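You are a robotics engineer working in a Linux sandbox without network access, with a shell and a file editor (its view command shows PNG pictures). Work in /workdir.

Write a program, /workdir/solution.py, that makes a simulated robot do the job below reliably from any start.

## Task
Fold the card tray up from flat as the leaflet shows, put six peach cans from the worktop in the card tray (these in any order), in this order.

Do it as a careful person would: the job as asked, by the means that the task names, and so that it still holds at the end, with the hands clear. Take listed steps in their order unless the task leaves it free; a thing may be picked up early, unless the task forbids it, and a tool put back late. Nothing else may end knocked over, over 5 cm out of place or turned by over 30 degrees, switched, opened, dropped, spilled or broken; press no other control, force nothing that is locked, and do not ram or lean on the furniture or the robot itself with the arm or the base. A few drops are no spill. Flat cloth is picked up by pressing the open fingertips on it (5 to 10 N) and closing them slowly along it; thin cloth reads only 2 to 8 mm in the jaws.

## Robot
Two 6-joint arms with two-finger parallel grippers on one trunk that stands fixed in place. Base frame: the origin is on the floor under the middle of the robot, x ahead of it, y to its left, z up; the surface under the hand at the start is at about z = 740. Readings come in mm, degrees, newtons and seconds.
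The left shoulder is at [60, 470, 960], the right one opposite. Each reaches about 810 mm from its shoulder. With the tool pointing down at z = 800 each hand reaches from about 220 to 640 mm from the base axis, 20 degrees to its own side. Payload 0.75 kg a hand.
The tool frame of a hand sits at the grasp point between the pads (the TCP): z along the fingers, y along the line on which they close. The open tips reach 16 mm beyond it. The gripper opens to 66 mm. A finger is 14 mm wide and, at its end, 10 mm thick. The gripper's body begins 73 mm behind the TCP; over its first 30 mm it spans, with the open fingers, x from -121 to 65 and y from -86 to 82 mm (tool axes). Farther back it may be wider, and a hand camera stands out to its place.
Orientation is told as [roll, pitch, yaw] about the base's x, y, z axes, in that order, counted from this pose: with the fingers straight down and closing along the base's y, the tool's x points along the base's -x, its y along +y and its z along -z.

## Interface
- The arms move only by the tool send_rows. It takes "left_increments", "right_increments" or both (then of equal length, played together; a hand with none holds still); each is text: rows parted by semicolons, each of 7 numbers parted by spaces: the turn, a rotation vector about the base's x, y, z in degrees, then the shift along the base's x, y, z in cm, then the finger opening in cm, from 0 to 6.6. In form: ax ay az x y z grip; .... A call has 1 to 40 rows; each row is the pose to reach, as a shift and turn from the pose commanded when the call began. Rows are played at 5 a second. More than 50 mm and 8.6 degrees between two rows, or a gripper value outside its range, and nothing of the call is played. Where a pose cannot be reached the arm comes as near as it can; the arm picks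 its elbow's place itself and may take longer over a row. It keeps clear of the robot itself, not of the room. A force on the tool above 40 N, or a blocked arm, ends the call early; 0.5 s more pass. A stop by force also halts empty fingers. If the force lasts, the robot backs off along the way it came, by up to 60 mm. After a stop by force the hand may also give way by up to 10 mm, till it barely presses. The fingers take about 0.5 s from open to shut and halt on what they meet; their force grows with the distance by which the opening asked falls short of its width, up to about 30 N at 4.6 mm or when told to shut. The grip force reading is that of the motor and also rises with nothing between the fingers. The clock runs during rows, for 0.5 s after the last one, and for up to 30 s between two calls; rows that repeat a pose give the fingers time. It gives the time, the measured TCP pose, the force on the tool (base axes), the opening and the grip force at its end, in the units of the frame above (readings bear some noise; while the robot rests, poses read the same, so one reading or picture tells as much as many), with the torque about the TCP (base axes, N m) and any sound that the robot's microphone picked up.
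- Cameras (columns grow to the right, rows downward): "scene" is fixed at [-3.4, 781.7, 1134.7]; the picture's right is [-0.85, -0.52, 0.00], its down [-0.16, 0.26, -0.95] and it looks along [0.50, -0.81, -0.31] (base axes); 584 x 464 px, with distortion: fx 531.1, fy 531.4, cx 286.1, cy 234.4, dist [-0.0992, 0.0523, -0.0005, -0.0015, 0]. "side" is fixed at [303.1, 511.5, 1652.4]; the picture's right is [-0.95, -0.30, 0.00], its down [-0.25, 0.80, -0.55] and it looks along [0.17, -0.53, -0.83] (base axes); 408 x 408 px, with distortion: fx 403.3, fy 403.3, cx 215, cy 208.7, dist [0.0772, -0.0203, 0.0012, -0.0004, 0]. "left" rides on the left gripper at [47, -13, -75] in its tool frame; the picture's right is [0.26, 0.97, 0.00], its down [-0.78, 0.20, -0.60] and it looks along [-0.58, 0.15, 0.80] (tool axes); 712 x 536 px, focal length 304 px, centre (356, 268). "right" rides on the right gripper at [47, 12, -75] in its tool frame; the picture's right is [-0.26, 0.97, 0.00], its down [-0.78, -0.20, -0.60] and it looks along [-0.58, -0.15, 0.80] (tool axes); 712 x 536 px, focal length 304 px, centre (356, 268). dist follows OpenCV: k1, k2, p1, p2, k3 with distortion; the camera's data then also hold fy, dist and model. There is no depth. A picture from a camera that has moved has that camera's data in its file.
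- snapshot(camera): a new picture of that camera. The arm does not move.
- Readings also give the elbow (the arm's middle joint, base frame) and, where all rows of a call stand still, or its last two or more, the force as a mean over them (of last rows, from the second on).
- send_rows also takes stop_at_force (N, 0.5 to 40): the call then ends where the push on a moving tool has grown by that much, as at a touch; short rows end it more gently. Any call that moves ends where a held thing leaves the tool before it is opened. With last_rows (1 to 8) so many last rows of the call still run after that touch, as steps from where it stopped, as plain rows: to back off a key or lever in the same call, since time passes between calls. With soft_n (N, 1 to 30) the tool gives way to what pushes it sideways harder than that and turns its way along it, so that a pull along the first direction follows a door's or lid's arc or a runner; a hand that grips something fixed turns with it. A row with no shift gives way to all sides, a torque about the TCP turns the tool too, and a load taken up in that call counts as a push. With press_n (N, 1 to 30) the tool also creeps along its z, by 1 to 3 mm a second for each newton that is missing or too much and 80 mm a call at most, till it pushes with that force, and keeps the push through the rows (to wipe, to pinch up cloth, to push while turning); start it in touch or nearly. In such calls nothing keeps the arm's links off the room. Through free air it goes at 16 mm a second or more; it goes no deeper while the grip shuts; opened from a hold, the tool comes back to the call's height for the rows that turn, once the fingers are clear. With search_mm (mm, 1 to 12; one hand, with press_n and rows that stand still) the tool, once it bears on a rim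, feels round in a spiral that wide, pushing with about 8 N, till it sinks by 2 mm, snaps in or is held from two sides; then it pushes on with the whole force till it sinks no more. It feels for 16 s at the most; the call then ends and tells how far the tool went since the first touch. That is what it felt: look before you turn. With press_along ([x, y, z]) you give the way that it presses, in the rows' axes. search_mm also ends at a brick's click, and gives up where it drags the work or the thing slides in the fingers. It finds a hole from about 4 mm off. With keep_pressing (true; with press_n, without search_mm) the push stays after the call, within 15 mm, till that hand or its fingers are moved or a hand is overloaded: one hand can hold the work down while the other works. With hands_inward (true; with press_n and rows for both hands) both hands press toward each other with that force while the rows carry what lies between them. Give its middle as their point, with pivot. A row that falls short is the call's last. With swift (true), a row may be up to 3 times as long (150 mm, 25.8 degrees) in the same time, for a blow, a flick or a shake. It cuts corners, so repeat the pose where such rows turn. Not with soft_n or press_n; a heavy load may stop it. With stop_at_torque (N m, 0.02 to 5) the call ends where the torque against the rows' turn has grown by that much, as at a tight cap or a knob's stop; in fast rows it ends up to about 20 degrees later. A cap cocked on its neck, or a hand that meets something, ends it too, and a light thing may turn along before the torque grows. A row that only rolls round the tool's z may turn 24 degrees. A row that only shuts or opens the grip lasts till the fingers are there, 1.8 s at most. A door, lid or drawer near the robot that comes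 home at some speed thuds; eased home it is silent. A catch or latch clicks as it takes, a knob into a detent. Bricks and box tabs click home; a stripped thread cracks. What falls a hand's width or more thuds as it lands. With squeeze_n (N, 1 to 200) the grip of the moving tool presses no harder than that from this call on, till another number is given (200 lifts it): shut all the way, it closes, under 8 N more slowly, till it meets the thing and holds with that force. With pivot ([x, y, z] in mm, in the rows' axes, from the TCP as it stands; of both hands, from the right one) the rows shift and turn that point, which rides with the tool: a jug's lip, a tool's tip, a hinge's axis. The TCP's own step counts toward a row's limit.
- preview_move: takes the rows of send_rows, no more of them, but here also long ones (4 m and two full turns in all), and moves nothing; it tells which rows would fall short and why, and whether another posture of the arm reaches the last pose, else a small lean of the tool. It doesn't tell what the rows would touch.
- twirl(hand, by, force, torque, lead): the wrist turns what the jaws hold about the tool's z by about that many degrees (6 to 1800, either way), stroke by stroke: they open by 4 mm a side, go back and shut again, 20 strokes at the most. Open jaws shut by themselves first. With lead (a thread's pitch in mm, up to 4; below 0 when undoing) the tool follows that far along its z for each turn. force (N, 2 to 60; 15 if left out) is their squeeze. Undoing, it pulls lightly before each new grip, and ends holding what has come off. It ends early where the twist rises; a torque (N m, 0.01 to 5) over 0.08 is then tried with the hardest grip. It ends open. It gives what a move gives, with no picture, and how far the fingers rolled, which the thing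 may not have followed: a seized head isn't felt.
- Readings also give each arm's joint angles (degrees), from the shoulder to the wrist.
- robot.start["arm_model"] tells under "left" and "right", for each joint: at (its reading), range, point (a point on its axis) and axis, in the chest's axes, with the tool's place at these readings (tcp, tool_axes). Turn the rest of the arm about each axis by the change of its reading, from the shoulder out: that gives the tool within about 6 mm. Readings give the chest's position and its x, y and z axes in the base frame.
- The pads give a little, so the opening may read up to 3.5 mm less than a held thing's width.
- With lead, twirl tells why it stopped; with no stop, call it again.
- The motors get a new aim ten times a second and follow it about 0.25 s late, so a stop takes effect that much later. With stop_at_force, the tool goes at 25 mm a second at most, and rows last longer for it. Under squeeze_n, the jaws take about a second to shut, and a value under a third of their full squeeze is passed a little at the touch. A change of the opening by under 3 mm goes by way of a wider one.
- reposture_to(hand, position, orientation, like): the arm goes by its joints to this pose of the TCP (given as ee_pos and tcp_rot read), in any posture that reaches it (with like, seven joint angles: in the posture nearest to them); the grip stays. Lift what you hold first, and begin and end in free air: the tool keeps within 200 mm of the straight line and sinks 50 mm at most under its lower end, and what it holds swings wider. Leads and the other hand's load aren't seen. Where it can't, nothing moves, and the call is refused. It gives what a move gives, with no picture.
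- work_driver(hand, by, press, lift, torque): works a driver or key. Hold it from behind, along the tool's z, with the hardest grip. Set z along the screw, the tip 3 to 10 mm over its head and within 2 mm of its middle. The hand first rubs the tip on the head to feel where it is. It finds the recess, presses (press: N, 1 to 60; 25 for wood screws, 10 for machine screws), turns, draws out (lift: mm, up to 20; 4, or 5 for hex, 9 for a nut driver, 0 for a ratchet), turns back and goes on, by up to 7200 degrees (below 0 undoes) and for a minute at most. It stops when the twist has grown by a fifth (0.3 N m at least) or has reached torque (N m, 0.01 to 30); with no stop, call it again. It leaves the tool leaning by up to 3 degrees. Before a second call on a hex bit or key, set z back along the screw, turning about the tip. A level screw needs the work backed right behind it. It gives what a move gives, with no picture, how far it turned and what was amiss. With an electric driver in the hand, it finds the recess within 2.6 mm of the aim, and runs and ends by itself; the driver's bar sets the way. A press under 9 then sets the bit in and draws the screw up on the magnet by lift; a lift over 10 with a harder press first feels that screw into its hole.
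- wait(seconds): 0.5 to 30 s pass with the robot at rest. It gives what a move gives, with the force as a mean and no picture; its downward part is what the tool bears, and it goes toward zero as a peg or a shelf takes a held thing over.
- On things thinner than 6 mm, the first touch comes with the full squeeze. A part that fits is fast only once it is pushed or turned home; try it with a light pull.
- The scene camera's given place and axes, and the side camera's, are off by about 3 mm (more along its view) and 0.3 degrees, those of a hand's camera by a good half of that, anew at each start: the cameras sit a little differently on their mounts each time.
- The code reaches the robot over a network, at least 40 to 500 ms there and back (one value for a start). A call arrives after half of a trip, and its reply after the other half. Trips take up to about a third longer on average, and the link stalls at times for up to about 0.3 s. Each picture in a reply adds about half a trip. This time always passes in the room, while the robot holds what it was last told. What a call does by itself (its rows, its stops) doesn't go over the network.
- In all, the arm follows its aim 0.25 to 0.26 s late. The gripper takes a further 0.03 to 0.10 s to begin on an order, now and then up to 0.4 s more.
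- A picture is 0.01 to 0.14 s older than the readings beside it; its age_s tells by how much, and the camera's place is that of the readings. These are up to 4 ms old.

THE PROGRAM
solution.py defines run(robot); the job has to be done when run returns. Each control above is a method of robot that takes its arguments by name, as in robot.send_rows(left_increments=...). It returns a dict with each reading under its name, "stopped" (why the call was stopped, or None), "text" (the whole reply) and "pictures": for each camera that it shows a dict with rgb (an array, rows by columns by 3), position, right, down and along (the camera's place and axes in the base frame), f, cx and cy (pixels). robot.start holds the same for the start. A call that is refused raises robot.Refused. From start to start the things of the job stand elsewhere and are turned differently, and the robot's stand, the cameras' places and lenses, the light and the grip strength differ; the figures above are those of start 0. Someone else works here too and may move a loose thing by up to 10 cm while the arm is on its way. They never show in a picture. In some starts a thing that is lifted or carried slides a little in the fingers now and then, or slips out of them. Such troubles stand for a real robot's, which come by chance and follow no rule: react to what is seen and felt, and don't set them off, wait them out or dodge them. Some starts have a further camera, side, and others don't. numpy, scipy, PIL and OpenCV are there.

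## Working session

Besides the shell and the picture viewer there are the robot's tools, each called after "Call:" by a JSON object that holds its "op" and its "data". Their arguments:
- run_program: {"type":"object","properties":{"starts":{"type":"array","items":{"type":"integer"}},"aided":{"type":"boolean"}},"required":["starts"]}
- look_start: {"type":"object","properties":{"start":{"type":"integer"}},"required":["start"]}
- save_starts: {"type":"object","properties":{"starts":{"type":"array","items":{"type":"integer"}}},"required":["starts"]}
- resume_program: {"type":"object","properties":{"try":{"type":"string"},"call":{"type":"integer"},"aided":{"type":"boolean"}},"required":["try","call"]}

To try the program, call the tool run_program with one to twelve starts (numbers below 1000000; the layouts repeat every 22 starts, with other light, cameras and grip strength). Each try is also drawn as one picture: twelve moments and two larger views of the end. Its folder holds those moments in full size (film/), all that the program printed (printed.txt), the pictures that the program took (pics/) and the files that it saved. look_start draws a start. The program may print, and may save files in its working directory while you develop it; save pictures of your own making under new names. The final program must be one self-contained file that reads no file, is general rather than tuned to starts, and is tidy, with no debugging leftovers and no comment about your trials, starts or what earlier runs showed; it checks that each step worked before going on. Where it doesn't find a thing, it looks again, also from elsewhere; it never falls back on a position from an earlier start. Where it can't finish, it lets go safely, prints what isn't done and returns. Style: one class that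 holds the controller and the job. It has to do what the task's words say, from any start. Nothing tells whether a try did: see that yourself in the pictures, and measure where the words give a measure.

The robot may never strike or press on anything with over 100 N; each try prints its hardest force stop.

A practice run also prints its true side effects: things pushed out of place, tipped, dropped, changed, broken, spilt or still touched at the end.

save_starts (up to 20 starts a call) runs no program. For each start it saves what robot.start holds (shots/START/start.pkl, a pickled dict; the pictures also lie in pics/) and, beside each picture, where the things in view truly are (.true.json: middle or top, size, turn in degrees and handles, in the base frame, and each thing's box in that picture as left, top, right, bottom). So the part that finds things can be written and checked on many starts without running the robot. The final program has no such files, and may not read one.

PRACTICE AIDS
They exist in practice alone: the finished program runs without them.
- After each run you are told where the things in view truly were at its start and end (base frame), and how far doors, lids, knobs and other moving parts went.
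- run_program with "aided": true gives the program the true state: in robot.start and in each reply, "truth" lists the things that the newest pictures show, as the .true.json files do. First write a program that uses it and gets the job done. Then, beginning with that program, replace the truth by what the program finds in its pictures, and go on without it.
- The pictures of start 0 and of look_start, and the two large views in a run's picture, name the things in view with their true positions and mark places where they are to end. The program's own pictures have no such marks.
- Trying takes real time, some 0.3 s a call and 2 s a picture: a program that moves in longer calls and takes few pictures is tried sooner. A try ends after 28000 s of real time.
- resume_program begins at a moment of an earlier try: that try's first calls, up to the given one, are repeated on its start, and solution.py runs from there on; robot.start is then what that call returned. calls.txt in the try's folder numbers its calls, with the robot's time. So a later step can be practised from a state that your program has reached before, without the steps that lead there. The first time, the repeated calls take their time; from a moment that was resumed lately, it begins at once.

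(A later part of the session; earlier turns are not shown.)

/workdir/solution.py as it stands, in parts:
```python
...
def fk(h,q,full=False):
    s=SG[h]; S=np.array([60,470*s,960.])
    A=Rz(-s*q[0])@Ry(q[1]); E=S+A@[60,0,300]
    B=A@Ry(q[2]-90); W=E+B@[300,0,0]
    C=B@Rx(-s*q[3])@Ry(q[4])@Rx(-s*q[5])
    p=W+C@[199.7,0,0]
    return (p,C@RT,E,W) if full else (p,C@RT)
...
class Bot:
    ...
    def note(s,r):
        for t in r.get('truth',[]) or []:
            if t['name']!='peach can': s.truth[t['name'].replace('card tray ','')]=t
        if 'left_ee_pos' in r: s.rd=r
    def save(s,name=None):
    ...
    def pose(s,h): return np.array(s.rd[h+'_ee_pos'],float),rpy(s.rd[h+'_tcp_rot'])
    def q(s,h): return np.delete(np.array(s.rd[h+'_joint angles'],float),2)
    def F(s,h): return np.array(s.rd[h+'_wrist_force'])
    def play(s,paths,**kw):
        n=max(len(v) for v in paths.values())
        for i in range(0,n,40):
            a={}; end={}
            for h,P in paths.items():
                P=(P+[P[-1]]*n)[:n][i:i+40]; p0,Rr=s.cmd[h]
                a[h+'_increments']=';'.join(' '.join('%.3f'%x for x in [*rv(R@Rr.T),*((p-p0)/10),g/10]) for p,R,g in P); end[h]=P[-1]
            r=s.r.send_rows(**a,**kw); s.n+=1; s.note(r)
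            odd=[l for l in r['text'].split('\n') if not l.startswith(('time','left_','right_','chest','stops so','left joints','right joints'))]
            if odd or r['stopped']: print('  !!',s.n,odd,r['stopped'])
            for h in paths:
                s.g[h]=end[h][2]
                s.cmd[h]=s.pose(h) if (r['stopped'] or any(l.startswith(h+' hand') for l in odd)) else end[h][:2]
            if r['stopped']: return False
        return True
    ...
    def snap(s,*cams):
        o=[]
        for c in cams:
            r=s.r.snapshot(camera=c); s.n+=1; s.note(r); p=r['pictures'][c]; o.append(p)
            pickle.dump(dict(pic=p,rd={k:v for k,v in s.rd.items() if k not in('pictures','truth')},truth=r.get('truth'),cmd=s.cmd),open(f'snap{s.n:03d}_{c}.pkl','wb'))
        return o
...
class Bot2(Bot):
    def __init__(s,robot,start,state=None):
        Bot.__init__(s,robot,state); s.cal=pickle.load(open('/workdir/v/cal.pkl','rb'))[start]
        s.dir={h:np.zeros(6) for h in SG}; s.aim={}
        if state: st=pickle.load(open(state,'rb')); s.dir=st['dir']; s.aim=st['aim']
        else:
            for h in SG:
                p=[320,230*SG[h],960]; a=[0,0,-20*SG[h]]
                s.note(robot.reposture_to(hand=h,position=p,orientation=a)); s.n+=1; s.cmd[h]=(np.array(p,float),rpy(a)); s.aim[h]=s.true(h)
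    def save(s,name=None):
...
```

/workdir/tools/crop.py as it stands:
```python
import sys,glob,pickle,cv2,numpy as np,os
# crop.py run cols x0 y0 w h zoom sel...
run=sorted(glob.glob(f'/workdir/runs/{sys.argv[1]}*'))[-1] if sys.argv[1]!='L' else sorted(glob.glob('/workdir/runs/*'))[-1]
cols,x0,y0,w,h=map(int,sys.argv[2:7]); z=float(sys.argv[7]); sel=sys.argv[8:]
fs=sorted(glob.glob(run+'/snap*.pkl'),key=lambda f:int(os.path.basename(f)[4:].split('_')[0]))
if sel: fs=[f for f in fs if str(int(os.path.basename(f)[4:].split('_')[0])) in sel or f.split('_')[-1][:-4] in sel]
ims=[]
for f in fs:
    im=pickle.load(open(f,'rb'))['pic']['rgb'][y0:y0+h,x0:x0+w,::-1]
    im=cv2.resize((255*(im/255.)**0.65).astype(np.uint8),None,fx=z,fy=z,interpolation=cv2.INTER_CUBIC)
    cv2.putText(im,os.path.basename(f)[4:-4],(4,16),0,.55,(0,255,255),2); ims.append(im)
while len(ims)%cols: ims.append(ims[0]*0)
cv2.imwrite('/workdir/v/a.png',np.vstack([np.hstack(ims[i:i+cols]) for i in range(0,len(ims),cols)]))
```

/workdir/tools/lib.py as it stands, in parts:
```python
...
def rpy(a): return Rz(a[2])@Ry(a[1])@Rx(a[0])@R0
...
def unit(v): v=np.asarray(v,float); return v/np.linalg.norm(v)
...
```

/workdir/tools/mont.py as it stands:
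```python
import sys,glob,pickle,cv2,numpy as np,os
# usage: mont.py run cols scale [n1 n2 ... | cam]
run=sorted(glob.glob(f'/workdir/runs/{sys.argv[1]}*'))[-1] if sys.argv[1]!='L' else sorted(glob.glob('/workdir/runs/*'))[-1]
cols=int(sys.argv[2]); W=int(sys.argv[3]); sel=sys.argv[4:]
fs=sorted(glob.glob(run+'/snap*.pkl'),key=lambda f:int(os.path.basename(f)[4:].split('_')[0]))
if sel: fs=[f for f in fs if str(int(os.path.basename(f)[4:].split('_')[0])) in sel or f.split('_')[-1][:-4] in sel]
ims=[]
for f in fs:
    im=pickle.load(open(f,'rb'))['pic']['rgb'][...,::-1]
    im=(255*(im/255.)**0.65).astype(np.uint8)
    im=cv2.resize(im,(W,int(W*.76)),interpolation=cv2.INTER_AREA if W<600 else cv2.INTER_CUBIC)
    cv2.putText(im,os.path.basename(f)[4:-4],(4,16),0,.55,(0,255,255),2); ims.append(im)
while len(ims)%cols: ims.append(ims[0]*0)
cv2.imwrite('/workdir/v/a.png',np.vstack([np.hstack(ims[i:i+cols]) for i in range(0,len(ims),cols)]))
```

```bash
cd /workdir; cat > tools/finger.py <<'E'
import sys,glob; sys.path.insert(0,'tools')
from lib import *
from scipy.ndimage import map_coordinates
from scipy.optimize import least_squares
np.set_printoptions(precision=2)
data=[]
for s in range(40):
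    d=pickle.load(open(f'shots/{s}/start.pkl','rb'))
    for h in SG:
        pic=d['pictures'][h]; p=np.array(d[h+'_ee_pos']); R=rpy(d[h+'_tcp_rot'])
        Cn=R.T@np.column_stack([pic['right'],pic['down'],pic['along']])
        data.append((h,R.T@(pic['position']-p),Cn,d[h+'_grip_width'],cv2.GaussianBlur(pic['rgb'].max(-1).astype(np.float32),(0,0),.8)))
def pr(X,c,C): d=(X-c)@C; return d[...,:2]/d[...,2:]*303.9+[355.5,267.5]
V=np.array([[17,13,-10],[7.5,0,16],[-1.5,0,16],[-10,0,-20.]])
def pts(V,g):
    P=[];Q=[]
    for sd in(1,-1):
        W=V*[1,sd,1]+[0,sd*g/2,0]
        for i,n in((0,10),(1,6),(2,10)):
            t=np.linspace(.15,.85,n)[:,None]; P.append(W[i]+(W[i+1]-W[i])*t); Q.append(np.tile(sd*unit(W[i+1]-W[i]),(n,1)))
    return np.vstack(P),np.vstack(Q)
M=np.zeros((len(data),3))
for rad in (14,10,6,4,3):
    obs=[]
    for (h,c,C,g,im),m in zip(data,M):
        P,Q=pts(V,66); u=pr(P,c+m,C); tg=pr(P+Q,c+m,C)-u; n=np.column_stack([-tg[:,1],tg[:,0]]); n/=np.linalg.norm(n,axis=1)[:,None]
        t=np.arange(-rad-1,rad+1.01,.25); X=u[:,None]+n[:,None]*t[:,None]; v=map_coordinates(im,[X[...,1],X[...,0]],order=1)
        gr=(v[:,8:]-v[:,:-8])*(v[:,:-8]<70); j=gr.argmax(1); obs.append((u+n*t[4:-4][j][:,None],n,gr.max(1)>12))
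    V0=V.copy()
    def mk(x): W=x[:12].reshape(4,3).copy(); return W
    def f(x):
        P,_=pts(mk(x),66); m=x[12:].reshape(-1,3)
        r=[((pr(P,d[1]+m[i],d[2])-o[0])*o[1]).sum(1)*o[2] for i,(d,o) in enumerate(zip(data,obs))]
        return np.r_[np.concatenate(r),m.ravel()*.3,(x[:12]-V0.ravel())*.3]
    s=least_squares(f,np.r_[V.ravel(),M.ravel()],loss='cauchy',f_scale=max(.5,rad/4),max_nfev=8)
    V=mk(s.x); M=s.x[12:].reshape(-1,3); print(rad,V.ravel(),np.median(abs(s.fun)),np.mean([o[2].mean() for o in obs]))
print(M.std(0),M[::2].mean(0),M[1::2].mean(0)); 
T=np.array([d[1] for d in data])+M; print(T[::2].mean(0),T[::2].std(0),T[1::2].mean(0),T[1::2].std(0)); print(M[18:20],M[28:30])
pickle.dump(M,open('v/mount.pkl','wb'))
im=np.hstack([cv2.cvtColor((255*(data[i][4]/255)**.5).astype(np.uint8),8) for i in(18,19)])
for k,i in enumerate((18,19)):
    for u in pr(pts(V,66)[0],data[i][1]+M[i],data[i][2]): cv2.circle(im,(int(u[0]+.5)+712*k,int(u[1]+.5)),1,(0,255,0),-1)
cv2.imwrite('v/a.png',im[120:400])
E
time python3 tools/finger.py
```

```text
14 [ 13.78  13.55 -10.86   8.87   0.1   15.77  -1.35  -0.11  15.11 -13.04   2.8  -19.56] 0.3677093454513533 0.9617788461538461
10 [ 13.19  14.53 -10.34   8.94   0.01  15.45  -1.01  -0.33  14.62 -13.35   3.12 -19.38] 0.20578533164656226 0.9973557692307693
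6 [ 13.13  14.47 -10.3    9.08  -0.17  14.97  -0.85  -0.48  14.25 -13.08   2.91 -19.62] 0.22149191811129443 0.9983173076923076
4 [ 13.17  14.37 -10.32   9.19  -0.25  14.73  -0.72  -0.56  14.01 -12.93   2.84 -19.67] 0.2365362207483644 0.9983173076923076
3 [ 13.18  14.31 -10.3    9.25  -0.31  14.56  -0.67  -0.6   13.9  -12.81   2.77 -19.74] 0.2379874820165557 0.9978365384615383
[1.7  1.29 1.8 ] [-0.18  0.53  0.31] [ 0.21 -0.24 -0.26]
[ 46.96 -12.02 -75.58] [1.51 0.91 1.88] [ 47.27  12.09 -76.21] [1.4  1.25 1.67]
[[-2.    0.11  3.13]
 [ 0.45 -3.04  0.73]] [[ 1.68  0.15  0.8 ]
 [ 0.71  0.7  -0.76]]
real	0m30.444s
user	0m36.871s
sys	0m0.608s
```

View /workdir/v/a.png

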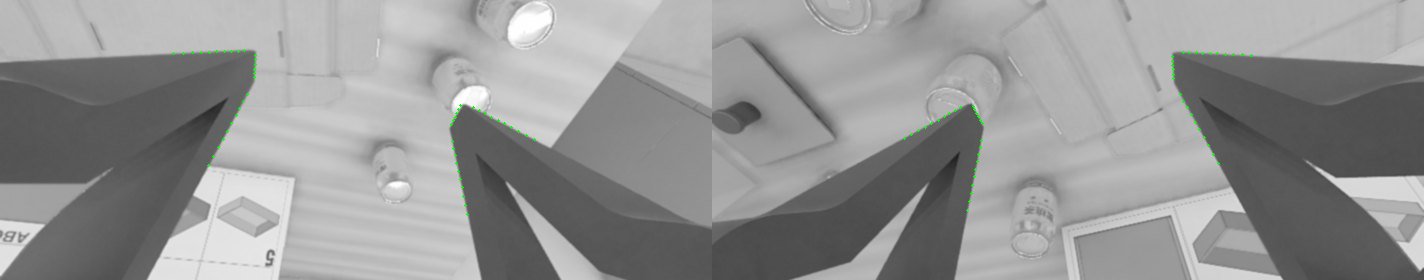

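```bash
cd /workdir
cat > tools/core.py <<'E'
import cv2
import numpy as np
from scipy.ndimage import map_coordinates
from scipy.spatial.transform import Rotation

SIDE = {"left": 1, "right": -1}
HAND = {1: "left", -1: "right"}

# Arm: waist, shoulder, elbow, forearm roll, wrist pitch, wrist roll.
Q_LOW = np.array([-175.0, -104, 2, -175, -105, -175])
Q_HIGH = np.array([175.0, 70, 178, 175, 126, 175])
FRICTION = np.array([0.17, 1.2, 0.45, 0.1, 0.25, 0.1])  # degrees by which a joint trails
SAG = np.array([0, 1.285, 0.59, 4.5, 2.5, 0])  # degrees per metre of weighted lever
TOOL_DOWN = np.diag([-1.0, 1, -1])
WRIST_TO_TOOL = np.array([[0, 0, 1.0], [0, 1, 0], [-1, 0, 0]])
TIP = np.array([4.0, 0, 16])  # middle of the shut fingertips, tool frame
FINGER_OUTLINE = np.array([[13.18, 14.31, -10.3], [9.25, -0.31, 14.56],
                           [-0.67, -0.6, 13.9], [-12.81, 2.77, -19.74]])

# Blank, lying flat: x across it, y along it, origin under its middle.
CARD = 3.0
WALL_X, WALL_EDGE = 76.5, 129.5
EAR_Y, END_Y, TOP_Y, INNER_Y, INNER_EDGE = 110.0, 113.3, 166.6, 173.3, 224.4

# Places in the vector of unknowns.
ARM = {"left": 0, "right": 17}  # joint offsets 6, stand 5, camera mount 6
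FIXED = {"scene": 34, "side": 40}
SHAKE, TRAY, FOLDS = 46, 52, 58


def turn(axis, degrees):
    c, s = np.cos(np.radians(degrees)), np.sin(np.radians(degrees))
    return np.array({"x": [[1, 0, 0], [0, c, -s], [0, s, c]],
                     "y": [[c, 0, s], [0, 1, 0], [-s, 0, c]],
                     "z": [[c, -s, 0], [s, c, 0], [0, 0, 1]]}[axis])


def to_vector(matrix):
    return np.degrees(Rotation.from_matrix(matrix).as_rotvec())


def to_matrix(vector):
    return Rotation.from_rotvec(np.radians(vector)).as_matrix()


def from_angles(a):
    return turn("z", a[2]) @ turn("y", a[1]) @ turn("x", a[0]) @ TOOL_DOWN


def unit(v):
    return np.asarray(v, float) / np.linalg.norm(v)


def wrap(degrees):
    return (degrees + 180) % 360 - 180


def tool_axes(along, closing):
    """Tool axes from the way the fingers point and the line on which they close."""
    z = unit(along)
    y = unit(closing - z * (z @ closing))
    return np.column_stack([np.cross(y, z), y, z])


def shoulder(hand):
    return np.array([60.0, 470 * SIDE[hand], 960])


def links(hand, q):
    """Axes of the upper arm, the forearm, the rolled forearm and the wrist."""
    s = SIDE[hand]
    upper = turn("z", -s * q[0]) @ turn("y", q[1])
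    fore = upper @ turn("y", q[2] - 90)
    rolled = fore @ turn("x", -s * q[3])
    return upper, fore, rolled, rolled @ turn("y", q[4]) @ turn("x", -s * q[5])


def forward(hand, q):
    upper, fore, _, wrist = links(hand, q)
    p = shoulder(hand) + upper @ [60, 0, 300] + 300 * fore[:, 0] + 199.7 * wrist[:, 0]
    return p, wrist @ WRIST_TO_TOOL


def inverse(hand, p, axes, near=None):
    """Joint angles for a tool pose, or None if it lies beyond reach."""
    s, upper, crook = SIDE[hand], np.hypot(60, 300), np.degrees(np.arctan2(60, 300))
    w = p - 199.7 * axes[:, 2] - shoulder(hand)
    cos = (w @ w - upper ** 2 - 300 ** 2) / (2 * upper * 300)
    if abs(cos) > 1:
        return None
    bend = np.arccos(cos)
    lean = np.arctan2(np.hypot(w[0], w[1]), w[2]) - np.arctan2(300 * np.sin(bend), upper + 300 * cos)
    q = [-s * np.degrees(np.arctan2(w[1], w[0])), np.degrees(lean) - crook, np.degrees(bend) + crook]
    m = (turn("z", -s * q[0]) @ turn("y", q[1] + q[2] - 90)).T @ axes @ WRIST_TO_TOOL.T
    a, b, c = np.degrees([np.arctan2(m[1, 0], -m[2, 0]), np.arccos(np.clip(m[0, 0], -1, 1)),
                          np.arctan2(m[0, 1], m[0, 2])])
    both = [np.array(q + [-s * a, b, -s * c]), np.array(q + [wrap(180 - s * a), -b, wrap(180 - s * c)])]
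    return both[0] if near is None else min(both, key=lambda o: np.abs(o - near).sum())


def joint_room(q):
    """Degrees left to the nearest joint limit or to a stretched elbow."""
    return -99 if q is None else min((q - Q_LOW).min(), (Q_HIGH - q).min(), q[2] - 22)


def sag(hand, q):
    upper, fore, rolled, wrist = links(hand, q)
    elbow, arm, tool = upper @ [60, 0, 300], 300 * fore[:, 0], 100 * wrist[:, 0]
    levers = np.array([0 * arm, 3 * elbow + 2 * arm + tool, 2 * arm + tool, tool, tool, 0 * arm])
    about = np.array([upper[:, 1]] * 3 + [-SIDE[hand] * fore[:, 0]] + [rolled[:, 1]] * 2)
    return SAG * (np.cross(levers, [0, 0, -1e-3]) * about).sum(1)


def make_panels():
    """name: (parent, point on the crease, crease axis, outline, cut edges), all as lying flat."""
    def mirrored(half, axis):
        flip = [-1, 1] if axis == "x" else [1, -1]
        return np.array(half + [np.multiply(p, flip) for p in half[::-1]], float)

    base = mirrored([(WALL_X, -END_Y), (WALL_X, END_Y)], "x")
    wall = mirrored([(WALL_X, EAR_Y), (WALL_EDGE, EAR_Y)], "y")
    ear = np.array([(127.5, EAR_Y), (124.3, 157.7), (111.7, 182.5), (83.5, 182.5), (79.5, 178.5), (79.5, EAR_Y)])
    outer = mirrored([(78, END_Y), (78, TOP_Y)], "x")
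    top = mirrored([(74, TOP_Y), (74, INNER_Y)], "x")
    inner = mirrored([(74, INNER_Y), (70.9, INNER_EDGE), (55.5, INNER_EDGE), (53.5, 227.3), (27.5, 227.3),
                      (25.5, INNER_EDGE)], "x")
    panels = {("base",): (None, None, None, base, [])}
    for s in (1, -1):
        panels["wall", s] = (("base",), [s * WALL_X, 0], [0, -s, 0], wall * [s, 1], [1])
    for s in (1, -1):
        for k in (1, -1):
            panels["ear", k, s] = (("wall", k), [0, s * EAR_Y], [s, 0, 0], ear * [k, s], [0, 1, 2, 4])
        panels["outer", s] = (("base",), [0, s * END_Y], [s, 0, 0], outer * [1, s], [0, 2])
        panels["top", s] = (("outer", s), [0, s * TOP_Y], [s, 0, 0], top * [1, s], [])
        panels["inner", s] = (("top", s), [0, s * INNER_Y], [s, 0, 0], inner * [1, s], [0, 1, 5, 9, 10])
    return panels


PANELS = make_panels()
FOLD = {name: FOLDS + i for i, name in enumerate(list(PANELS)[1:])}


def make_edge_points():
    """Points along the cut edges: panel number, place and outward direction."""
    found = []
    for number, (_, _, _, outline, cuts) in enumerate(PANELS.values()):
        for i in cuts:
            a, b = outline[i], outline[i + 1]
            length, way = np.linalg.norm(b - a), unit(b - a)
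            out = np.array([way[1], -way[0]])
            out *= np.sign(out @ (a - outline.mean(0)))
            found += [(number, *(a + way * t), 0, *out, 0) for t in np.linspace(3, length - 3, int(length / 4))]
    found = np.array(found)
    return found[:, 0].astype(int), found[:, 1:4], found[:, 4:]


EDGE_PANEL, EDGE_POINT, EDGE_OUT = make_edge_points()


def place_panels(x):
    """For each panel the axes and the origin that carry its flat middle plane into the room."""
    axes = to_matrix([x[TRAY + 3], x[TRAY + 4], 0]) @ turn("z", x[TRAY + 5])
    placed = {("base",): (axes, x[TRAY:TRAY + 3] + axes[:, 2] * CARD / 2)}
    for name, index in FOLD.items():
        parent, point, axis = PANELS[name][:3]
        (axes, origin), point = placed[parent], np.array([*point, 0.0])
        fold = turn("x", axis[0] * x[index]) if axis[0] else turn("y", axis[1] * x[index])
        placed[name] = (axes @ fold, origin + axes @ (point - fold @ point))
    return placed


def project(pic, camera, points):
    d = (points - camera[0]) @ camera[1]
    depth = np.maximum(d[..., 2], 1)
    u, v = d[..., 0] / depth, d[..., 1] / depth
    if "dist" in pic:
        k1, k2, p1, p2, k3 = pic["dist"]
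        r = np.minimum(u * u + v * v, 1)
        grow = 1 + r * (k1 + r * (k2 + r * k3))
        u, v = u * grow + 2 * p1 * u * v + p2 * (r + 2 * u * u), v * grow + p1 * (r + 2 * v * v) + 2 * p2 * u * v
    return np.stack([pic["f"] * u + pic["cx"] - 0.5, pic.get("fy", pic["f"]) * v + pic["cy"] - 0.5], -1)


def sample(image, pixels, outside=np.nan):
    return map_coordinates(image, [pixels[..., 1], pixels[..., 0]], order=1, cval=outside)


class Unfinished(Exception):
    """A step could not be done."""
E
cat > tools/job_base.py <<'E'


class TrayJob:
    """Folds the card tray and fills it with the cans."""

    def __init__(self, robot):
        self.robot = robot
        self.reading = robot.start
        self.grip = {h: 66.0 for h in SIDE}
        self.commanded = {h: self.read_pose(h) for h in SIDE}
        self.aim = {}
        self.heading = {h: np.zeros(6) for h in SIDE}
        self.mount = {}
        for hand in SIDE:
            pic, (p, axes) = robot.start["pictures"][hand], self.read_pose(hand)
            self.mount[hand] = (axes.T @ (pic["position"] - p), axes.T @ self.given_camera(pic)[1])
        arm = [1.5] * 6 + [2.5] * 3 + [0.3] * 2 + [1.7] * 3 + [0.2] * 3
        fixed = [4.0] * 3 + [0.35] * 3
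        self.x = np.zeros(FOLDS + len(FOLD))
        self.x[TRAY + 2] = 740
        self.cov = np.diag(np.square(arm * 2 + fixed * 2 + [1] * 6 + [10, 10, 1, 0.05, 0.05, 3] + [0.1] * len(FOLD)))

    # ------------------------------------------------------------------ moving

    def read_pose(self, hand):
        return np.array(self.reading[hand + "_ee_pos"], float), from_angles(self.reading[hand + "_tcp_rot"])

    def read_joints(self, hand, pose=None):
        rough = np.delete(np.array(self.reading[hand + "_joint angles"], float), 2)
        q = inverse(hand, *(pose or self.read_pose(hand)), near=rough)
        return rough if q is None else q

    def true_tool(self, hand, q, x=None):
        """Where the tool really is when the joints read q."""
        error = (self.x if x is None else x)[ARM[hand]:]
        p, axes = forward(hand, q + error[:6])
        tilt = to_matrix([*error[9:11], 0])
        return shoulder(hand) + error[6:9] + tilt @ (p - shoulder(hand)), tilt @ axes

    def joints_for(self, hand, p, axes, near=None):
        """The joint readings at which the tool really has this pose."""
        error = self.x[ARM[hand]:]
        tilt = to_matrix([*error[9:11], 0])
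        q = inverse(hand, shoulder(hand) + tilt.T @ (p - shoulder(hand) - error[6:9]), tilt.T @ axes, near)
        return None if q is None else q - error[:6]

    def tool(self, hand):
        return self.true_tool(hand, self.read_joints(hand))

    def call(self, control, **arguments):
        reply = getattr(self.robot, control)(**arguments)
        if "left_ee_pos" in reply:
            self.reading = reply
        return reply

    def take_up(self, hand, position, angles):
        """Send an arm to an absolute pose; from then on its commanded pose is known."""
        self.call("reposture_to", hand=hand, position=list(position), orientation=list(angles))
        self.commanded[hand] = (np.array(position, float), from_angles(angles))
        self.aim[hand] = self.tool(hand)

    def line(self, hand, stops, step=20.0, swing=5.0, start=None):
        """Rows along straight lines through stops (place, axes, opening); None keeps a value."""
        p0, axes0, grip0 = start or (*self.aim[hand], self.grip[hand])
        rows = []
        for p, axes, grip in stops:
            p = p0 if p is None else np.asarray(p, float)
            axes = axes0 if axes is None else axes
            grip = grip0 if grip is None else grip
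            change = to_vector(axes @ axes0.T)
            n = int(np.ceil(max(np.linalg.norm(p - p0) / step, np.linalg.norm(change) / swing, 0.5) - 1e-6))
            rows += [(p0 + (p - p0) * k / n, to_matrix(change * k / n) @ axes0, grip) for k in range(1, n + 1)]
            p0, axes0, grip0 = p, axes, grip
        return rows

    def swing(self, hand, p, axes, grip=None, start=None):
        """Rows that take the arm to a pose evenly in its joints."""
        p0, axes0, grip0 = start or (*self.aim[hand], self.grip[hand])
        q0 = self.joints_for(hand, p0, axes0, self.read_joints(hand))
        q1 = self.joints_for(hand, np.asarray(p, float), axes)
        if joint_room(q1) < 0:
            raise Unfinished(f"the {hand} arm cannot reach {np.round(p)}")
        fine = [self.true_tool(hand, q) for q in np.linspace(q0, q1, 9)]
        size = max(max(np.linalg.norm(a[0] - b[0]) / 28, np.linalg.norm(to_vector(a[1] @ b[1].T)) / 7)
                   for a, b in zip(fine, fine[1:]))
        path = np.linspace(q0, q1, int(8 * size) + 2)[1:]
        return [(*self.true_tool(hand, q), grip0 if grip is None else grip) for q in path]

    def commands_for(self, hand, rows):
        """Poses to command so that the soft, sticking joints follow the rows."""
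        last, out = self.read_joints(hand), []
        for p, axes, grip in rows:
            q = self.joints_for(hand, p, axes, last)
            if joint_room(q) < 0:
                raise Unfinished(f"the {hand} arm cannot reach {np.round(p)}")
            self.heading[hand] = np.clip(self.heading[hand] + (q - last) / 0.08, -1, 1)
            out.append((*forward(hand, q + FRICTION * self.heading[hand] - sag(hand, q)), grip))
            last = q
        self.aim[hand] = rows[-1][:2]
        return out

    def play(self, paths, **options):
        """Play rows of one hand or of both together; tell whether they ran to their end."""
        count = max(len(rows) for rows in paths.values())
        paths = {h: self.commands_for(h, rows + rows[-1:] * (count - len(rows))) for h, rows in paths.items()}
        fine = {h: [(*self.commanded[h], None)] for h in paths}
        for i in range(count):
            steps = {h: (fine[h][-1], paths[h][i]) for h in paths}
            n = max(len(self.line(h, [b], 48, 8.3, a)) for h, (a, b) in steps.items())
            for h, (a, b) in steps.items():
                change = to_vector(b[1] @ a[1].T)
                fine[h] += [(a[0] + (b[0] - a[0]) * k / n, to_matrix(change * k / n) @ a[1], b[2])
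                            for k in range(1, n + 1)]
        for first in range(1, len(next(iter(fine.values()))), 40):
            texts = {}
            for hand, rows in fine.items():
                p0, axes0 = self.commanded[hand]
                numbers = [[*to_vector(axes @ axes0.T), *(p - p0) / 10, grip / 10]
                           for p, axes, grip in rows[first:first + 40]]
                texts[hand + "_increments"] = ";".join(" ".join(f"{v:.3f}" for v in row) for row in numbers)
                *pose, self.grip[hand] = rows[first:first + 40][-1]
                self.commanded[hand] = tuple(pose)
            reply = self.call("send_rows", **texts, **options)
            if reply["stopped"] or "out of reach" in reply["text"]:
                for hand in paths:
                    self.commanded[hand] = self.read_pose(hand)
                    self.aim[hand] = self.tool(hand)
                return False
        return True

    def move(self, hand, p=None, axes=None, grip=None, step=20.0, swing=5.0, hold=0, **options):
        rows = self.line(hand, [(p, axes, grip)], step, swing)
        return self.play({hand: rows + rows[-1:] * hold}, **options)

    # ------------------------------------------------------------------ seeing

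    @staticmethod
    def given_camera(pic):
        return np.asarray(pic["position"], float), np.column_stack([pic["right"], pic["down"], pic["along"]])

    def prepare(self, name, pic):
        """Add what the fits need to a picture."""
        rgb = cv2.GaussianBlur(pic["rgb"].astype(np.float32), (0, 0), 0.7)
        pic = dict(pic, name=name, light=rgb.max(-1), red=(rgb[..., 0] - rgb[..., 1]) / (rgb[..., 0] + rgb[..., 1] + 20))
        if name in SIDE:
            place, axes = self.given_camera(pic)
            axes = axes @ self.mount[name][1].T
            pic["joints"] = self.read_joints(name, (place - axes @ self.mount[name][0], axes))
            pic["opening"] = self.reading[name + "_grip_width"]
        return pic

    def picture(self, name):
        return self.prepare(name, self.call("snapshot", camera=name)["pictures"][name])

    def camera_on_tool(self, hand, x):
        error = x[ARM[hand] + 11:]
        return self.mount[hand][0] + error[:3], to_matrix(error[3:6]) @ self.mount[hand][1]

    def camera(self, pic, x=None):
        """The true place and axes of the camera that took a picture."""
        x, name = self.x if x is None else x, pic["name"]
        if name in SIDE:
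            p, axes = self.true_tool(name, pic["joints"], x)
            offset, lens = self.camera_on_tool(name, x)
            place, axes = p + axes @ offset, axes @ lens
        else:
            place, axes = self.given_camera(pic)
            place, axes = place + x[FIXED[name]:][:3], to_matrix(x[FIXED[name]:][3:6]) @ axes
        return place + x[SHAKE:SHAKE + 3], to_matrix(x[SHAKE + 3:SHAKE + 6]) @ axes

    def loosen(self, indices, spread):
        self.cov[indices, indices] += np.square(spread)

    def fit_fingers(self, pic):
        """Find how the hand's camera sits on its mount from the outline of the open fingers."""
        hand, points, ways = pic["name"], [], []
        for s in (1, -1):
            corners = FINGER_OUTLINE * [1, s, 1] + [0, s * 33, 0]
            for a, b in zip(corners, corners[1:]):
                points += [a + (b - a) * t for t in np.linspace(0.15, 0.85, 10)]
                ways += [s * unit(b - a)] * 10
        points, ways, x = np.array(points), np.array(ways), self.x.copy()
        free = ARM[hand] + 11 + np.arange(3)
        for reach in (16, 12, 8, 5, 3):
            pixels = project(pic, self.camera_on_tool(hand, x), points)
            along = project(pic, self.camera_on_tool(hand, x), points + ways) - pixels
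            normal = along[:, ::-1] * [-1, 1] / np.linalg.norm(along, axis=1)[:, None]
            t = np.arange(-reach - 1, reach + 1.01, 0.25)
            light = sample(pic["light"], pixels[:, None] + normal[:, None] * t[:, None], 0)
            rise = (light[:, 8:] - light[:, :-8]) * (light[:, :-8] < 70)
            miss, good = t[4:-4][rise.argmax(1)], rise.max(1) > 10
            slopes = np.column_stack([((project(pic, self.camera_on_tool(hand, x), points - d) - pixels) * normal).sum(1)
                                      for d in np.eye(3) * 0.1]) * 10
            step = np.zeros(3)
            for _ in range(8):
                weight = good / (1 + ((miss - slopes @ step) / max(0.5, reach / 4)) ** 2)
                step = np.linalg.solve(slopes.T @ (slopes * weight[:, None]) + np.eye(3) * 0.3,
                                       slopes.T @ (weight * miss) - 0.3 * x[free])
            x[free] += step
        if weight.mean() > 0.4:
            gain = self.cov[:, free] @ np.linalg.inv(self.cov[np.ix_(free, free)] + np.eye(3) * 0.35 ** 2)
            self.x += gain @ (x[free] - self.x[free])
            self.cov -= gain @ self.cov[free]
        return weight.mean() > 0.4

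    def card_edges(self, pic, x, camera):
        """The model's cut edges as the camera sees them: room points, pixels, outward normals, visibility."""
        placed = list(place_panels(x).values())
        axes = np.array([a for a, _ in placed])[EDGE_PANEL]
        points = np.einsum("nij,nj->ni", axes, EDGE_POINT) + np.array([o for _, o in placed])[EDGE_PANEL]
        facing = ((camera[0] - points) * axes[:, :, 2]).sum(1) / np.linalg.norm(camera[0] - points, axis=1)
        points = points + axes[:, :, 2] * np.sign(facing)[:, None] * CARD / 2
        out = np.einsum("nij,nj->ni", axes, EDGE_OUT)
        pixels = project(pic, camera, points)
        along = project(pic, camera, points + np.cross(axes[:, :, 2], out)) - pixels
        normal = along[:, ::-1] * [-1, 1] / (np.linalg.norm(along, axis=1)[:, None] + 1e-9)
        normal *= np.sign(((project(pic, camera, points + out) - pixels) * normal).sum(1))[:, None]
        seen = (np.abs(facing) > 0.12) & ((points - camera[0]) @ camera[1][:, 2] > 25)
        rays = points - camera[0]
        for number, ((a, origin), panel) in enumerate(zip(placed, PANELS.values())):
            start, way = (camera[0] - origin) @ a, rays @ a
            t = -start[2] / (way[:, 2] + 1e-9)
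            hit = start[:2] + way[:, :2] * t[:, None]
            inside = ((hit > panel[3].min(0) - 1.5) & (hit < panel[3].max(0) + 1.5)).all(1)
            seen &= ~(inside & (t > 0) & ((1 - t) * np.abs(way[:, 2]) > 2.5) & (EDGE_PANEL != number))
        return points, pixels, normal, seen

    def edge_slopes(self, pic, x, camera, points, normal):
        """How each unknown shifts each edge point along its normal, in pixels."""
        pixels = project(pic, camera, points)
        pull = np.column_stack([((project(pic, camera, points + d) - pixels) * normal).sum(1)
                                for d in np.eye(3) * 0.01]) * 100
        slopes = np.zeros((len(points), len(x)))
        first, count = (ARM[pic["name"]], 17) if pic["name"] in SIDE else (FIXED[pic["name"]], 6)
        spin = np.radians(np.cross(points - camera[0], pull))
        for i in [*range(first, first + count), *range(SHAKE, SHAKE + 6)]:
            moved = self.camera(pic, x + 0.01 * (np.arange(len(x)) == i))
            slopes[:, i] = -100 * (pull @ (moved[0] - camera[0]) + spin @ to_vector(moved[1] @ camera[1].T))
        slopes[:, TRAY:TRAY + 3] = pull
        slopes[:, TRAY + 3:TRAY + 6] = np.radians(np.cross(points - x[TRAY:TRAY + 3], pull))
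        placed = place_panels(x)
        for number, name in enumerate(PANELS):
            own = EDGE_PANEL == number
            while name in FOLD:
                parent, point, axis = PANELS[name][:3]
                axes, origin = placed[name]
                slopes[own, FOLD[name]] = np.radians(np.cross(points[own] - origin - axes @ [*point, 0], pull[own])) @ (axes @ axis)
                name = parent
        return slopes

    @staticmethod
    def find_edges(pic, pixels, normal, reach):
        """How far along each normal the red of the card ends, and whether it does."""
        far = np.ceil(reach.max())
        t = np.arange(-far - 4, far + 4.01, 0.5)
        spots = pixels[:, None] + normal[:, None] * t[:, None]
        red, light = sample(pic["red"], spots), sample(pic["light"], spots, 0)
        drop = red[:, 6:-10] - red[:, 10:-6]
        clean = (red[:, 2:-14] > 0.28) & (np.minimum(red[:, 16:], red[:, 12:-4]) < 0.24) & (light[:, 16:] > 45)
        drop = np.where(clean & np.isfinite(drop) & (np.abs(t[8:-8]) <= reach[:, None]), drop, 0)
        best = np.clip((np.minimum(drop, 0.3) * (1 - 0.5 * np.abs(t[8:-8]) / reach[:, None])).argmax(1), 1, drop.shape[1] - 2)
        a, b, c = (drop[np.arange(len(drop)), best + k] for k in (-1, 0, 1))
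        return t[8:-8][best] + 0.5 * np.clip((a - c) / (2 * (a - 2 * b + c) - 1e-9), -1, 1), b > 0.05

    def fit_card(self, pic):
        """Update all unknowns from the card's edges in a picture; returns the share of each panel's edges found."""
        shake = np.arange(SHAKE, SHAKE + 6)
        self.x[shake], self.cov[shake], self.cov[:, shake] = 0, 0, 0
        self.loosen(shake, [0.4] * 3 + [0.1] * 3 if pic["name"] in SIDE else 0.01)
        x, prior = self.x.copy(), np.linalg.inv(self.cov)
        height, width = pic["red"].shape
        for scale in (1, 0.7, 0.45, 0.25, 0.12, 0.05, 0, 0):
            camera = self.camera(pic, x)
            points, pixels, normal, seen = self.card_edges(pic, x, camera)
            seen &= ((pixels > 4) & (pixels < [width - 5, height - 5])).all(1)
            if seen.sum() < 8:
                return {}
            slopes = self.edge_slopes(pic, x, camera, points, normal)[seen]
            doubt = np.sqrt(np.einsum("ni,ij,nj->n", slopes, self.cov, slopes))
            reach = 3 + scale * np.minimum(2.5 * doubt, 70)
            miss, good = self.find_edges(pic, pixels[seen], normal[seen], reach)
            step, noise = np.zeros(len(x)), reach / 4
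            for k in range(5):
                weight = good / (1 + ((miss - slopes @ step) / (noise if k else 3 * noise)) ** 2) ** 2 / (1.5 * noise) ** 2
                information = prior + slopes.T @ (slopes * weight[:, None])
                step = np.linalg.solve(information, slopes.T @ (weight * miss) + prior @ (self.x - x))
            x += step
        fits = good & (np.abs(miss) < 1.5)
        if fits.sum() < 8:
            return {}
        self.x, self.cov = x, np.linalg.inv(information)
        return {name: (int(fits[EDGE_PANEL[seen] == i].sum()), int((EDGE_PANEL[seen] == i).sum()))
                for i, name in enumerate(PANELS)}

    def look(self, *names):
        return [self.fit_card(self.picture(name)) for name in names]

    def on_tray(self, x, y, z):
        """A point given in the tray's frame, in the room."""
        return self.x[TRAY:TRAY + 3] + self.tray_axes() @ [x, y, z]

    def tray_axes(self):
        return turn("z", self.x[TRAY + 5])

    @staticmethod
    def tcp(tip, axes, offset=0.0):
        """Where the TCP is when the fingertip that stands offset along the tool's y is at tip."""
        return tip - axes @ (TIP + [0, offset, 0])
E
cat > tools/dev.py <<'E'


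import pickle, os, time
np.set_printoptions(precision=1, suppress=True, linewidth=200)
def short(name): return name[0][0].upper() + ''.join('+' if s > 0 else '-' for s in name[1:])
class Dev(TrayJob):
    def __init__(s, robot, state=None):
        s.n = 0; s.truth = {}; s.flip = None; s.log = []; s.fresh = set()
        if state:
            s.__dict__.update(pickle.load(open(state, 'rb'))); s.robot = robot; s.reading = robot.start if 'left_ee_pos' in robot.start else s.reading
        else:
            TrayJob.__init__(s, robot); s.note(robot.start)
    def note(s, r):
        T = r.get('truth') or []
        if r.get('pictures'): s.fresh = set()
        for t in T:
            if t['name'] == 'card tray':
                s.truth['tray'] = t
                if s.flip is None: s.flip = 1 if t['yaw'] < 0 else -1
        for t in T:
            w = t['name'].split()[2:]
            if 'now' in t and t['name'].startswith('card'):
                sg = lambda k: s.flip * (1 if k in ('left', 'back') else -1)
                k = ('wall', sg(w[0])) if len(w) == 2 else ('ear', sg(w[1]), sg(w[0])) if w[2] == 'ear' else ('top' if w[2] == 'top' else w[1], sg(w[0]))
                s.truth[k] = t['now']; s.fresh.add(k)
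        if T: s.cans_true = [t for t in T if t['name'] == 'peach can']
    def call(s, control, **a):
        r = TrayJob.call(s, control, **a); s.n += 1; s.note(r)
        odd = [l for l in r['text'].split('\n') if not l.startswith(('time', 'left_', 'right_', 'chest', 'stops so', 'left joints', 'right joints', 'taken'))]
        if odd and control != 'preview_move': print('  !!', s.n, odd)
        if control == 'send_rows': s.log.append((s.n, {k: v for k, v in r.items() if k not in ('truth', 'text', 'pictures')}, dict(s.commanded), dict(s.aim), dict(s.heading), s.x.copy()))
        return r
    def picture(s, name):
        pic = TrayJob.picture(s, name)
        pickle.dump(dict(pic={k: v for k, v in pic.items() if k not in ('red', 'light')}, x=s.x, cov=s.cov, mount=s.mount, truth=dict(s.truth), fresh=set(s.fresh),
                         rd={k: v for k, v in s.reading.items() if k not in ('pictures', 'truth')}), open(f'snap{s.n:03d}_{name}.pkl', 'wb'))
        return pic
    def snap(s, *names):
        for n in names: s.picture(n)
    def save(s, tag=''):
        d = {k: v for k, v in s.__dict__.items() if k != 'robot'}; d['reading'] = {k: v for k, v in s.reading.items() if k != 'pictures'}
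        pickle.dump(d, open(f'state{s.n}.pkl', 'wb')); print('STATE', s.n, tag)
    def true_tray(s):
        t = s.truth['tray']; return np.array([*t['centre'], wrap(t['yaw'] + 90 * s.flip)])
    def ang(s, tag=''):
        print(s.n, tag, 'true', s.true_tray(), s.truth['tray'].get('tilt'), ' '.join(f"{short(k)}{s.truth[k]:.0f}{'' if k in s.fresh else '?'}" for k in FOLD if k in s.truth and abs(s.truth[k]) >= .5))
    def est(s, tag=''):
        sd = np.sqrt(np.diag(s.cov))
        print(s.n, tag, 'est ', s.x[[TRAY, TRAY + 1, TRAY + 2, TRAY + 5]], sd[[TRAY, TRAY + 1, TRAY + 2, TRAY + 5]], ' '.join(f"{short(k)}{s.x[i]:.0f}~{sd[i]:.0f}" for k, i in FOLD.items() if abs(s.x[i]) >= .5))
    def st(s, h, tag='', side=0):
        p, R = s.tool(h); T = s.tray_axes(); g = s.reading[h + '_grip_width']; o = s.on_tray(0, 0, 0)
        print(f'{s.n} {tag} {h[0]} tip', *[T.T @ (p + R @ (TIP + [0, k * g / 2, 0]) - o) for k in ((1, -1) if side == 2 else (side,))], 'lag', T.T @ (s.aim[h][0] - p), 'F', T.T @ np.array(s.reading[h + '_wrist_force']), 'g', g)
    def use_truth(s, tray=True):
        for k, i in FOLD.items():
            if k in s.fresh: s.x[i] = s.truth[k]
    def begin(s):
        t = s.true_tray(); s.x[[TRAY, TRAY + 1, TRAY + 5]] = t[[0, 1, 3]]
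        pics = {n: s.prepare(n, p) for n, p in s.robot.start['pictures'].items()}
        for h in SIDE: print(s.fit_fingers(pics[h]), s.x[ARM[h] + 11:][:3])
        for p in pics.values(): s.fit_card(p)
        for h, k in SIDE.items(): s.take_up(h, [320, 230 * k, 960], [0, 0, -20 * k])
        T = s.tray_axes()
        for tip, z, yaw in [((-70, 130, 130), (0, -.1, -1), 20), ((-40, 110, 90), (.1, -.5, -1), 90), ((30, 110, 70), (.3, -.5, -1), 140), ((-60, 120, 70), (-.1, -.3, -1), -10)]:
            P = {}
            for h, k in SIDE.items():
                m = np.array([1, k, 1]); R = tool_axes(T @ (z * m), T @ turn('z', -k * yaw)[:, 1])
                P[h] = s.swing(h, s.tcp(s.on_tray(*(tip * m)), R), R)
            s.play(P); s.look('left', 'right')
        s.est(); s.ang(); s.save('calibrated')
E
cat > mk.sh <<'E'
#!/bin/bash
cd /workdir; cat tools/core.py tools/job_*.py > tools/all.py; cat tools/all.py tools/dev.py > tools/alldev.py; cat tools/alldev.py "$1" > solution.py
E
cat > exp/e7.py <<'E'
def run(robot):
    b=Dev(robot); b.begin(); T=b.tray_axes(); P=b.on_tray
    b.play({'right':b.swing('right',[330,-230,900],from_angles([0,0,20]))})
    R=tool_axes(T@[0,-.5,-1],T@[1,0,-3/66]); h='left'
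    near=P(68,40,3)
    b.play({h:b.swing(h,b.tcp(near+[0,0,30],R,-33),R,66)}); b.st(h,'',2); b.look(h); b.est(); near=P(68,40,3)
    for dz in (8,2,-3,-6):
        b.move(h,b.tcp(near+[0,0,dz],R,-33),R,step=8); b.st(h,dz,2)
    b.snap(h); b.save()
    for g in (60,54):
        b.move(h,b.tcp(near+[0,0,-6],R,-g/2),R,g,hold=1); b.st(h,g,2); print(b.reading[h+'_grip_force']); b.snap(h); b.ang()
    for a,g in ((5,54),(10,54),(18,54),(26,52),(26,40),(20,25),(10,10)):
        R2=T@turn('y',-a)@T.T@R
        b.move(h,b.tcp(near+[0,0,-6],R2,-g/2),R2,g,swing=2); b.st(h,(a,g),2); b.snap(h); b.ang()
    b.save()
E
./mk.sh exp/e7.py
```

```text
(no output)
```

Call:
{"op": "run_program", "data": {"starts": [9], "aided": true}}

```text
start 9: the program ran to its end; ended at 41 s after 40 calls; force stops 0; side effects: can tray is still touched; picture: runs/010_start9/film.png
truly, at the start (base frame, mm): card tray middle [405.0, -49.0, 741.0], turned -80.0 degrees; peach can middle [563.0, 243.0, 785.0], turned -9.0 degrees; card tray inside top [409.0, -48.0, 743.0], turned -80.0 degrees; peach can middle [401.0, -318.0, 785.0], turned -46.0 degrees; peach can middle [326.0, 300.0, 785.0], turned -140.0 degrees; peach can middle [573.0, -323.0, 785.0], turned -133.0 degrees; peach can middle [415.0, 282.0, 785.0], turned -85.0 degrees; peach can middle [303.0, -346.0, 785.0], turned -117.0 degrees; card tray right front ear middle [330.0, -209.0, 741.0], turned to 0.0 degrees (shut 90.0, open 0.0); card tray right outer wall middle [430.0, -187.0, 741.0], turned to 0.0 degrees (shut 90.0, open 0.0); card tray right wall top middle [435.0, -216.0, 741.0], turned to 0.0 degrees (shut 90.0, open 0.0); card tray right inner wall middle [440.0, -245.0, 741.0],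 turned to 0.0 degrees (shut 90.0, open 0.0); card tray front wall middle [304.0, -67.0, 741.0], turned to 0.0 degrees (shut 90.0, open 0.0); card tray right back ear middle [531.0, -173.0, 741.0], turned to 0.0 degrees (shut 90.0, open 0.0); card tray left wall top middle [375.0, 118.0, 741.0], turned to 0.0 degrees (shut 90.0, open 0.0); card tray left inner wall middle [370.0, 147.0, 741.0], turned to 0.0 degrees (shut 90.0, open 0.0)
truly, at the end (base frame, mm): card tray middle [403.0, -53.0, 741.0], turned -80.0 degrees; peach can middle [563.0, 243.0, 785.0], turned -9.0 degrees; card tray inside top [406.0, -52.0, 743.0], turned -80.0 degrees; peach can middle [401.0, -318.0, 785.0], turned -46.0 degrees; peach can middle [326.0, 300.0, 785.0], turned -140.0 degrees; peach can middle [573.0, -323.0, 785.0], turned -133.0 degrees; peach can middle [415.0, 282.0, 785.0], turned -85.0 degrees; peach can middle [303.0, -346.0, 785.0], turned -117.0 degrees; card tray back wall middle [504.0, -35.0, 742.0], turned to 0.0 degrees (shut 90.0, open 0.0); card tray left back ear middle [477.0, 107.0, 742.0], turned to 0.1 degrees (shut 90.0, open 0.0); card tray left outer wall middle [378.0, 85.0, 742.0], turned to 0.0 degrees (shut 90.0, open 0.0); card tray left wall top middle [372.0, 114.0, 742.0], turned to -0.0 degrees (shut 90.0, open 0.0); card tray right front ear middle [328.0, -213.0, 742.0], turned to 0.1 degrees (shut 90.0, open 0.0); card tray left inner wall middle [367.0, 143.0, 742.0], turned to -0.0 degrees (shut 90.0, open 0.0); card tray front wall middle [301.0, -71.0, 742.0], turned to -0.0 degrees (shut 90.0, open 0.0); card tray right back ear middle [528.0, -177.0, 742.0], turned to 0.0 degrees (shut 90.0, open 0.0)
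truly, parts that move: card tray right front ear turns from 90 (shut) to 0 (open) degrees: 0 at the start, 0 to 0.1 on the way, 0.1 at the end; card tray right outer wall turns from 90 (shut) to 0 (open) degrees: 0 at the start, 0 to 0 on the way, 0 at the end; card tray right wall top turns from 90 (shut) to 0 (open) degrees: 0 at the start, 0 to 0 on the way, -0 at the end; card tray right inner wall turns from 90 (shut) to 0 (open) degrees: 0 at the start, 0 to 0 on the way, 0 at the end; card tray front wall turns from 90 (shut) to 0 (open) degrees: 0 at the start, 0 to 0 on the way, -0 at the end; card tray right back ear turns from 90 (shut) to 0 (open) degrees: 0 at the start, 0 to 0 on the way, 0 at the end; card tray left wall top turns from 90 (shut) to 0 (open) degrees: 0 at the start, 0 to 0 on the way, -0 at the end; card tray left inner wall turns from 90 (shut) to 0 (open) degrees: 0 at the start, 0 to 0 on the way, -0 at the end
True [-1.9  0.1  3. ]
True [ 0.4 -2.9  0.7]
14  est  [403.4 -51.1 739.5  10.1] [2.1 2.1 0.9 0.2] 
14  true [405. -49. 741.  10.] 0 
STATE 14 calibrated
16  l tip [133.6  40.5  34.6] [67.8 39.1 35.4] lag [ 0.3  0.8 -2.3] F [-6.   7.7  0.6] g 65.9
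17  est  [403.1 -50.9 739.5  10.1] [2.  2.  0.9 0.2] 
18 8 l tip [135.   41.9  10.9] [69.1 40.4 11.7] lag [-1.1 -0.5 -0.6] F [-1.6  2.9  1.7] g 65.9
19 2 l tip [135.8  41.2   6.1] [69.9 39.6  6.5] lag [-1.8  0.2 -1.6] F [ 1.1 -0.5  1.8] g 65.9
20 -3 l tip [135.2  40.4   2.6] [69.3 39.   3. ] lag [-1.2  0.8 -3.1] F [ 1.4 -1.3  3.5] g 65.9
21 -6 l tip [135.   39.6   2.4] [69.1 38.3  2.8] lag [-1.   1.5 -5.9] F [-3.2  4.2  5.5] g 65.9
STATE 22 
23 60 l tip [131.5  39.    2.2] [71.2 37.3  2.4] lag [-3.2  2.1 -5.5] F [ 3.9 -3.2 11.5] g 60.3
0.5
24  true [407. -50. 741.  10.] 0 
25 54 l tip [128.9  39.7   2.6] [73.7 37.9  2.9] lag [-6.1  1.4 -5.9] F [ 7.2 -8.2  6.5] g 55.2
2.6
26  true [406. -50. 741.  10.] 0 
27 (5, 54) l tip [125.8  40.3   8. ] [72.  39.1  3.5] lag [-3.9  0.6 -6.6] F [ 7.4 -7.9 -0.2] g 54.0
28  true [405. -50. 741.  10.] 0 
29 (10, 54) l tip [125.1  39.9  13. ] [71.9 38.7  3.8] lag [-3.8  1.  -6.9] F [ 5.8 -6.2 -0.3] g 54.0
30  true [405. -50. 741.  10.] 0 
31 (18, 54) l tip [122.9  39.4  21.4] [71.5 38.3  4.9] lag [-3.4  1.5 -8. ] F [ 4.4 -4.8  0.2] g 54.0
32  true [405. -50. 741.  10.] 0 
33 (26, 52) l tip [117.8  39.1  28.7] [71.8 37.7  6.5] lag [-3.3  1.8 -9.3] F [ 4.5 -6.7  0.8] g 51.1
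34  true [405. -51. 741.  10.] 0 
35 (26, 40) l tip [109.5  39.5  23.6] [73.8 38.4  6.1] lag [-5.4  1.1 -9.1] F [ 1.9 -0.3  5. ] g 39.8
36  true [406. -51. 741.  10.] 0 
37 (20, 25) l tip [97.  39.1 13.5] [74.8 38.5  5.4] lag [-5.9  1.3 -8.2] F [-1.8  6.1  5.4] g 23.7
38  true [406. -51. 742.  10.] 0 
39 (10, 10) l tip [81.3 38.5  5.6] [71.9 38.3  3.9] lag [-3.5  1.5 -6.9] F [-3.   5.   3.7] g 9.6
40  true [403. -53. 741.  10.] 0 
STATE 40
```

```bash
cd /workdir; head -12 $(ls -d runs/* | tail -1)/printed.txt
```

```text
True [-1.9  0.1  3. ]
True [ 0.4 -2.9  0.7]
14  est  [403.4 -51.1 739.5  10.1] [2.1 2.1 0.9 0.2] 
14  true [405. -49. 741.  10.] 0 
STATE 14 calibrated
16  l tip [133.6  40.5  34.6] [67.8 39.1 35.4] lag [ 0.3  0.8 -2.3] F [-6.   7.7  0.6] g 65.9
17  est  [403.1 -50.9 739.5  10.1] [2.  2.  0.9 0.2] 
18 8 l tip [135.   41.9  10.9] [69.1 40.4 11.7] lag [-1.1 -0.5 -0.6] F [-1.6  2.9  1.7] g 65.9
19 2 l tip [135.8  41.2   6.1] [69.9 39.6  6.5] lag [-1.8  0.2 -1.6] F [ 1.1 -0.5  1.8] g 65.9
20 -3 l tip [135.2  40.4   2.6] [69.3 39.   3. ] lag [-1.2  0.8 -3.1] F [ 1.4 -1.3  3.5] g 65.9
21 -6 l tip [135.   39.6   2.4] [69.1 38.3  2.8] lag [-1.   1.5 -5.9] F [-3.2  4.2  5.5] g 65.9
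STATE 22 
```

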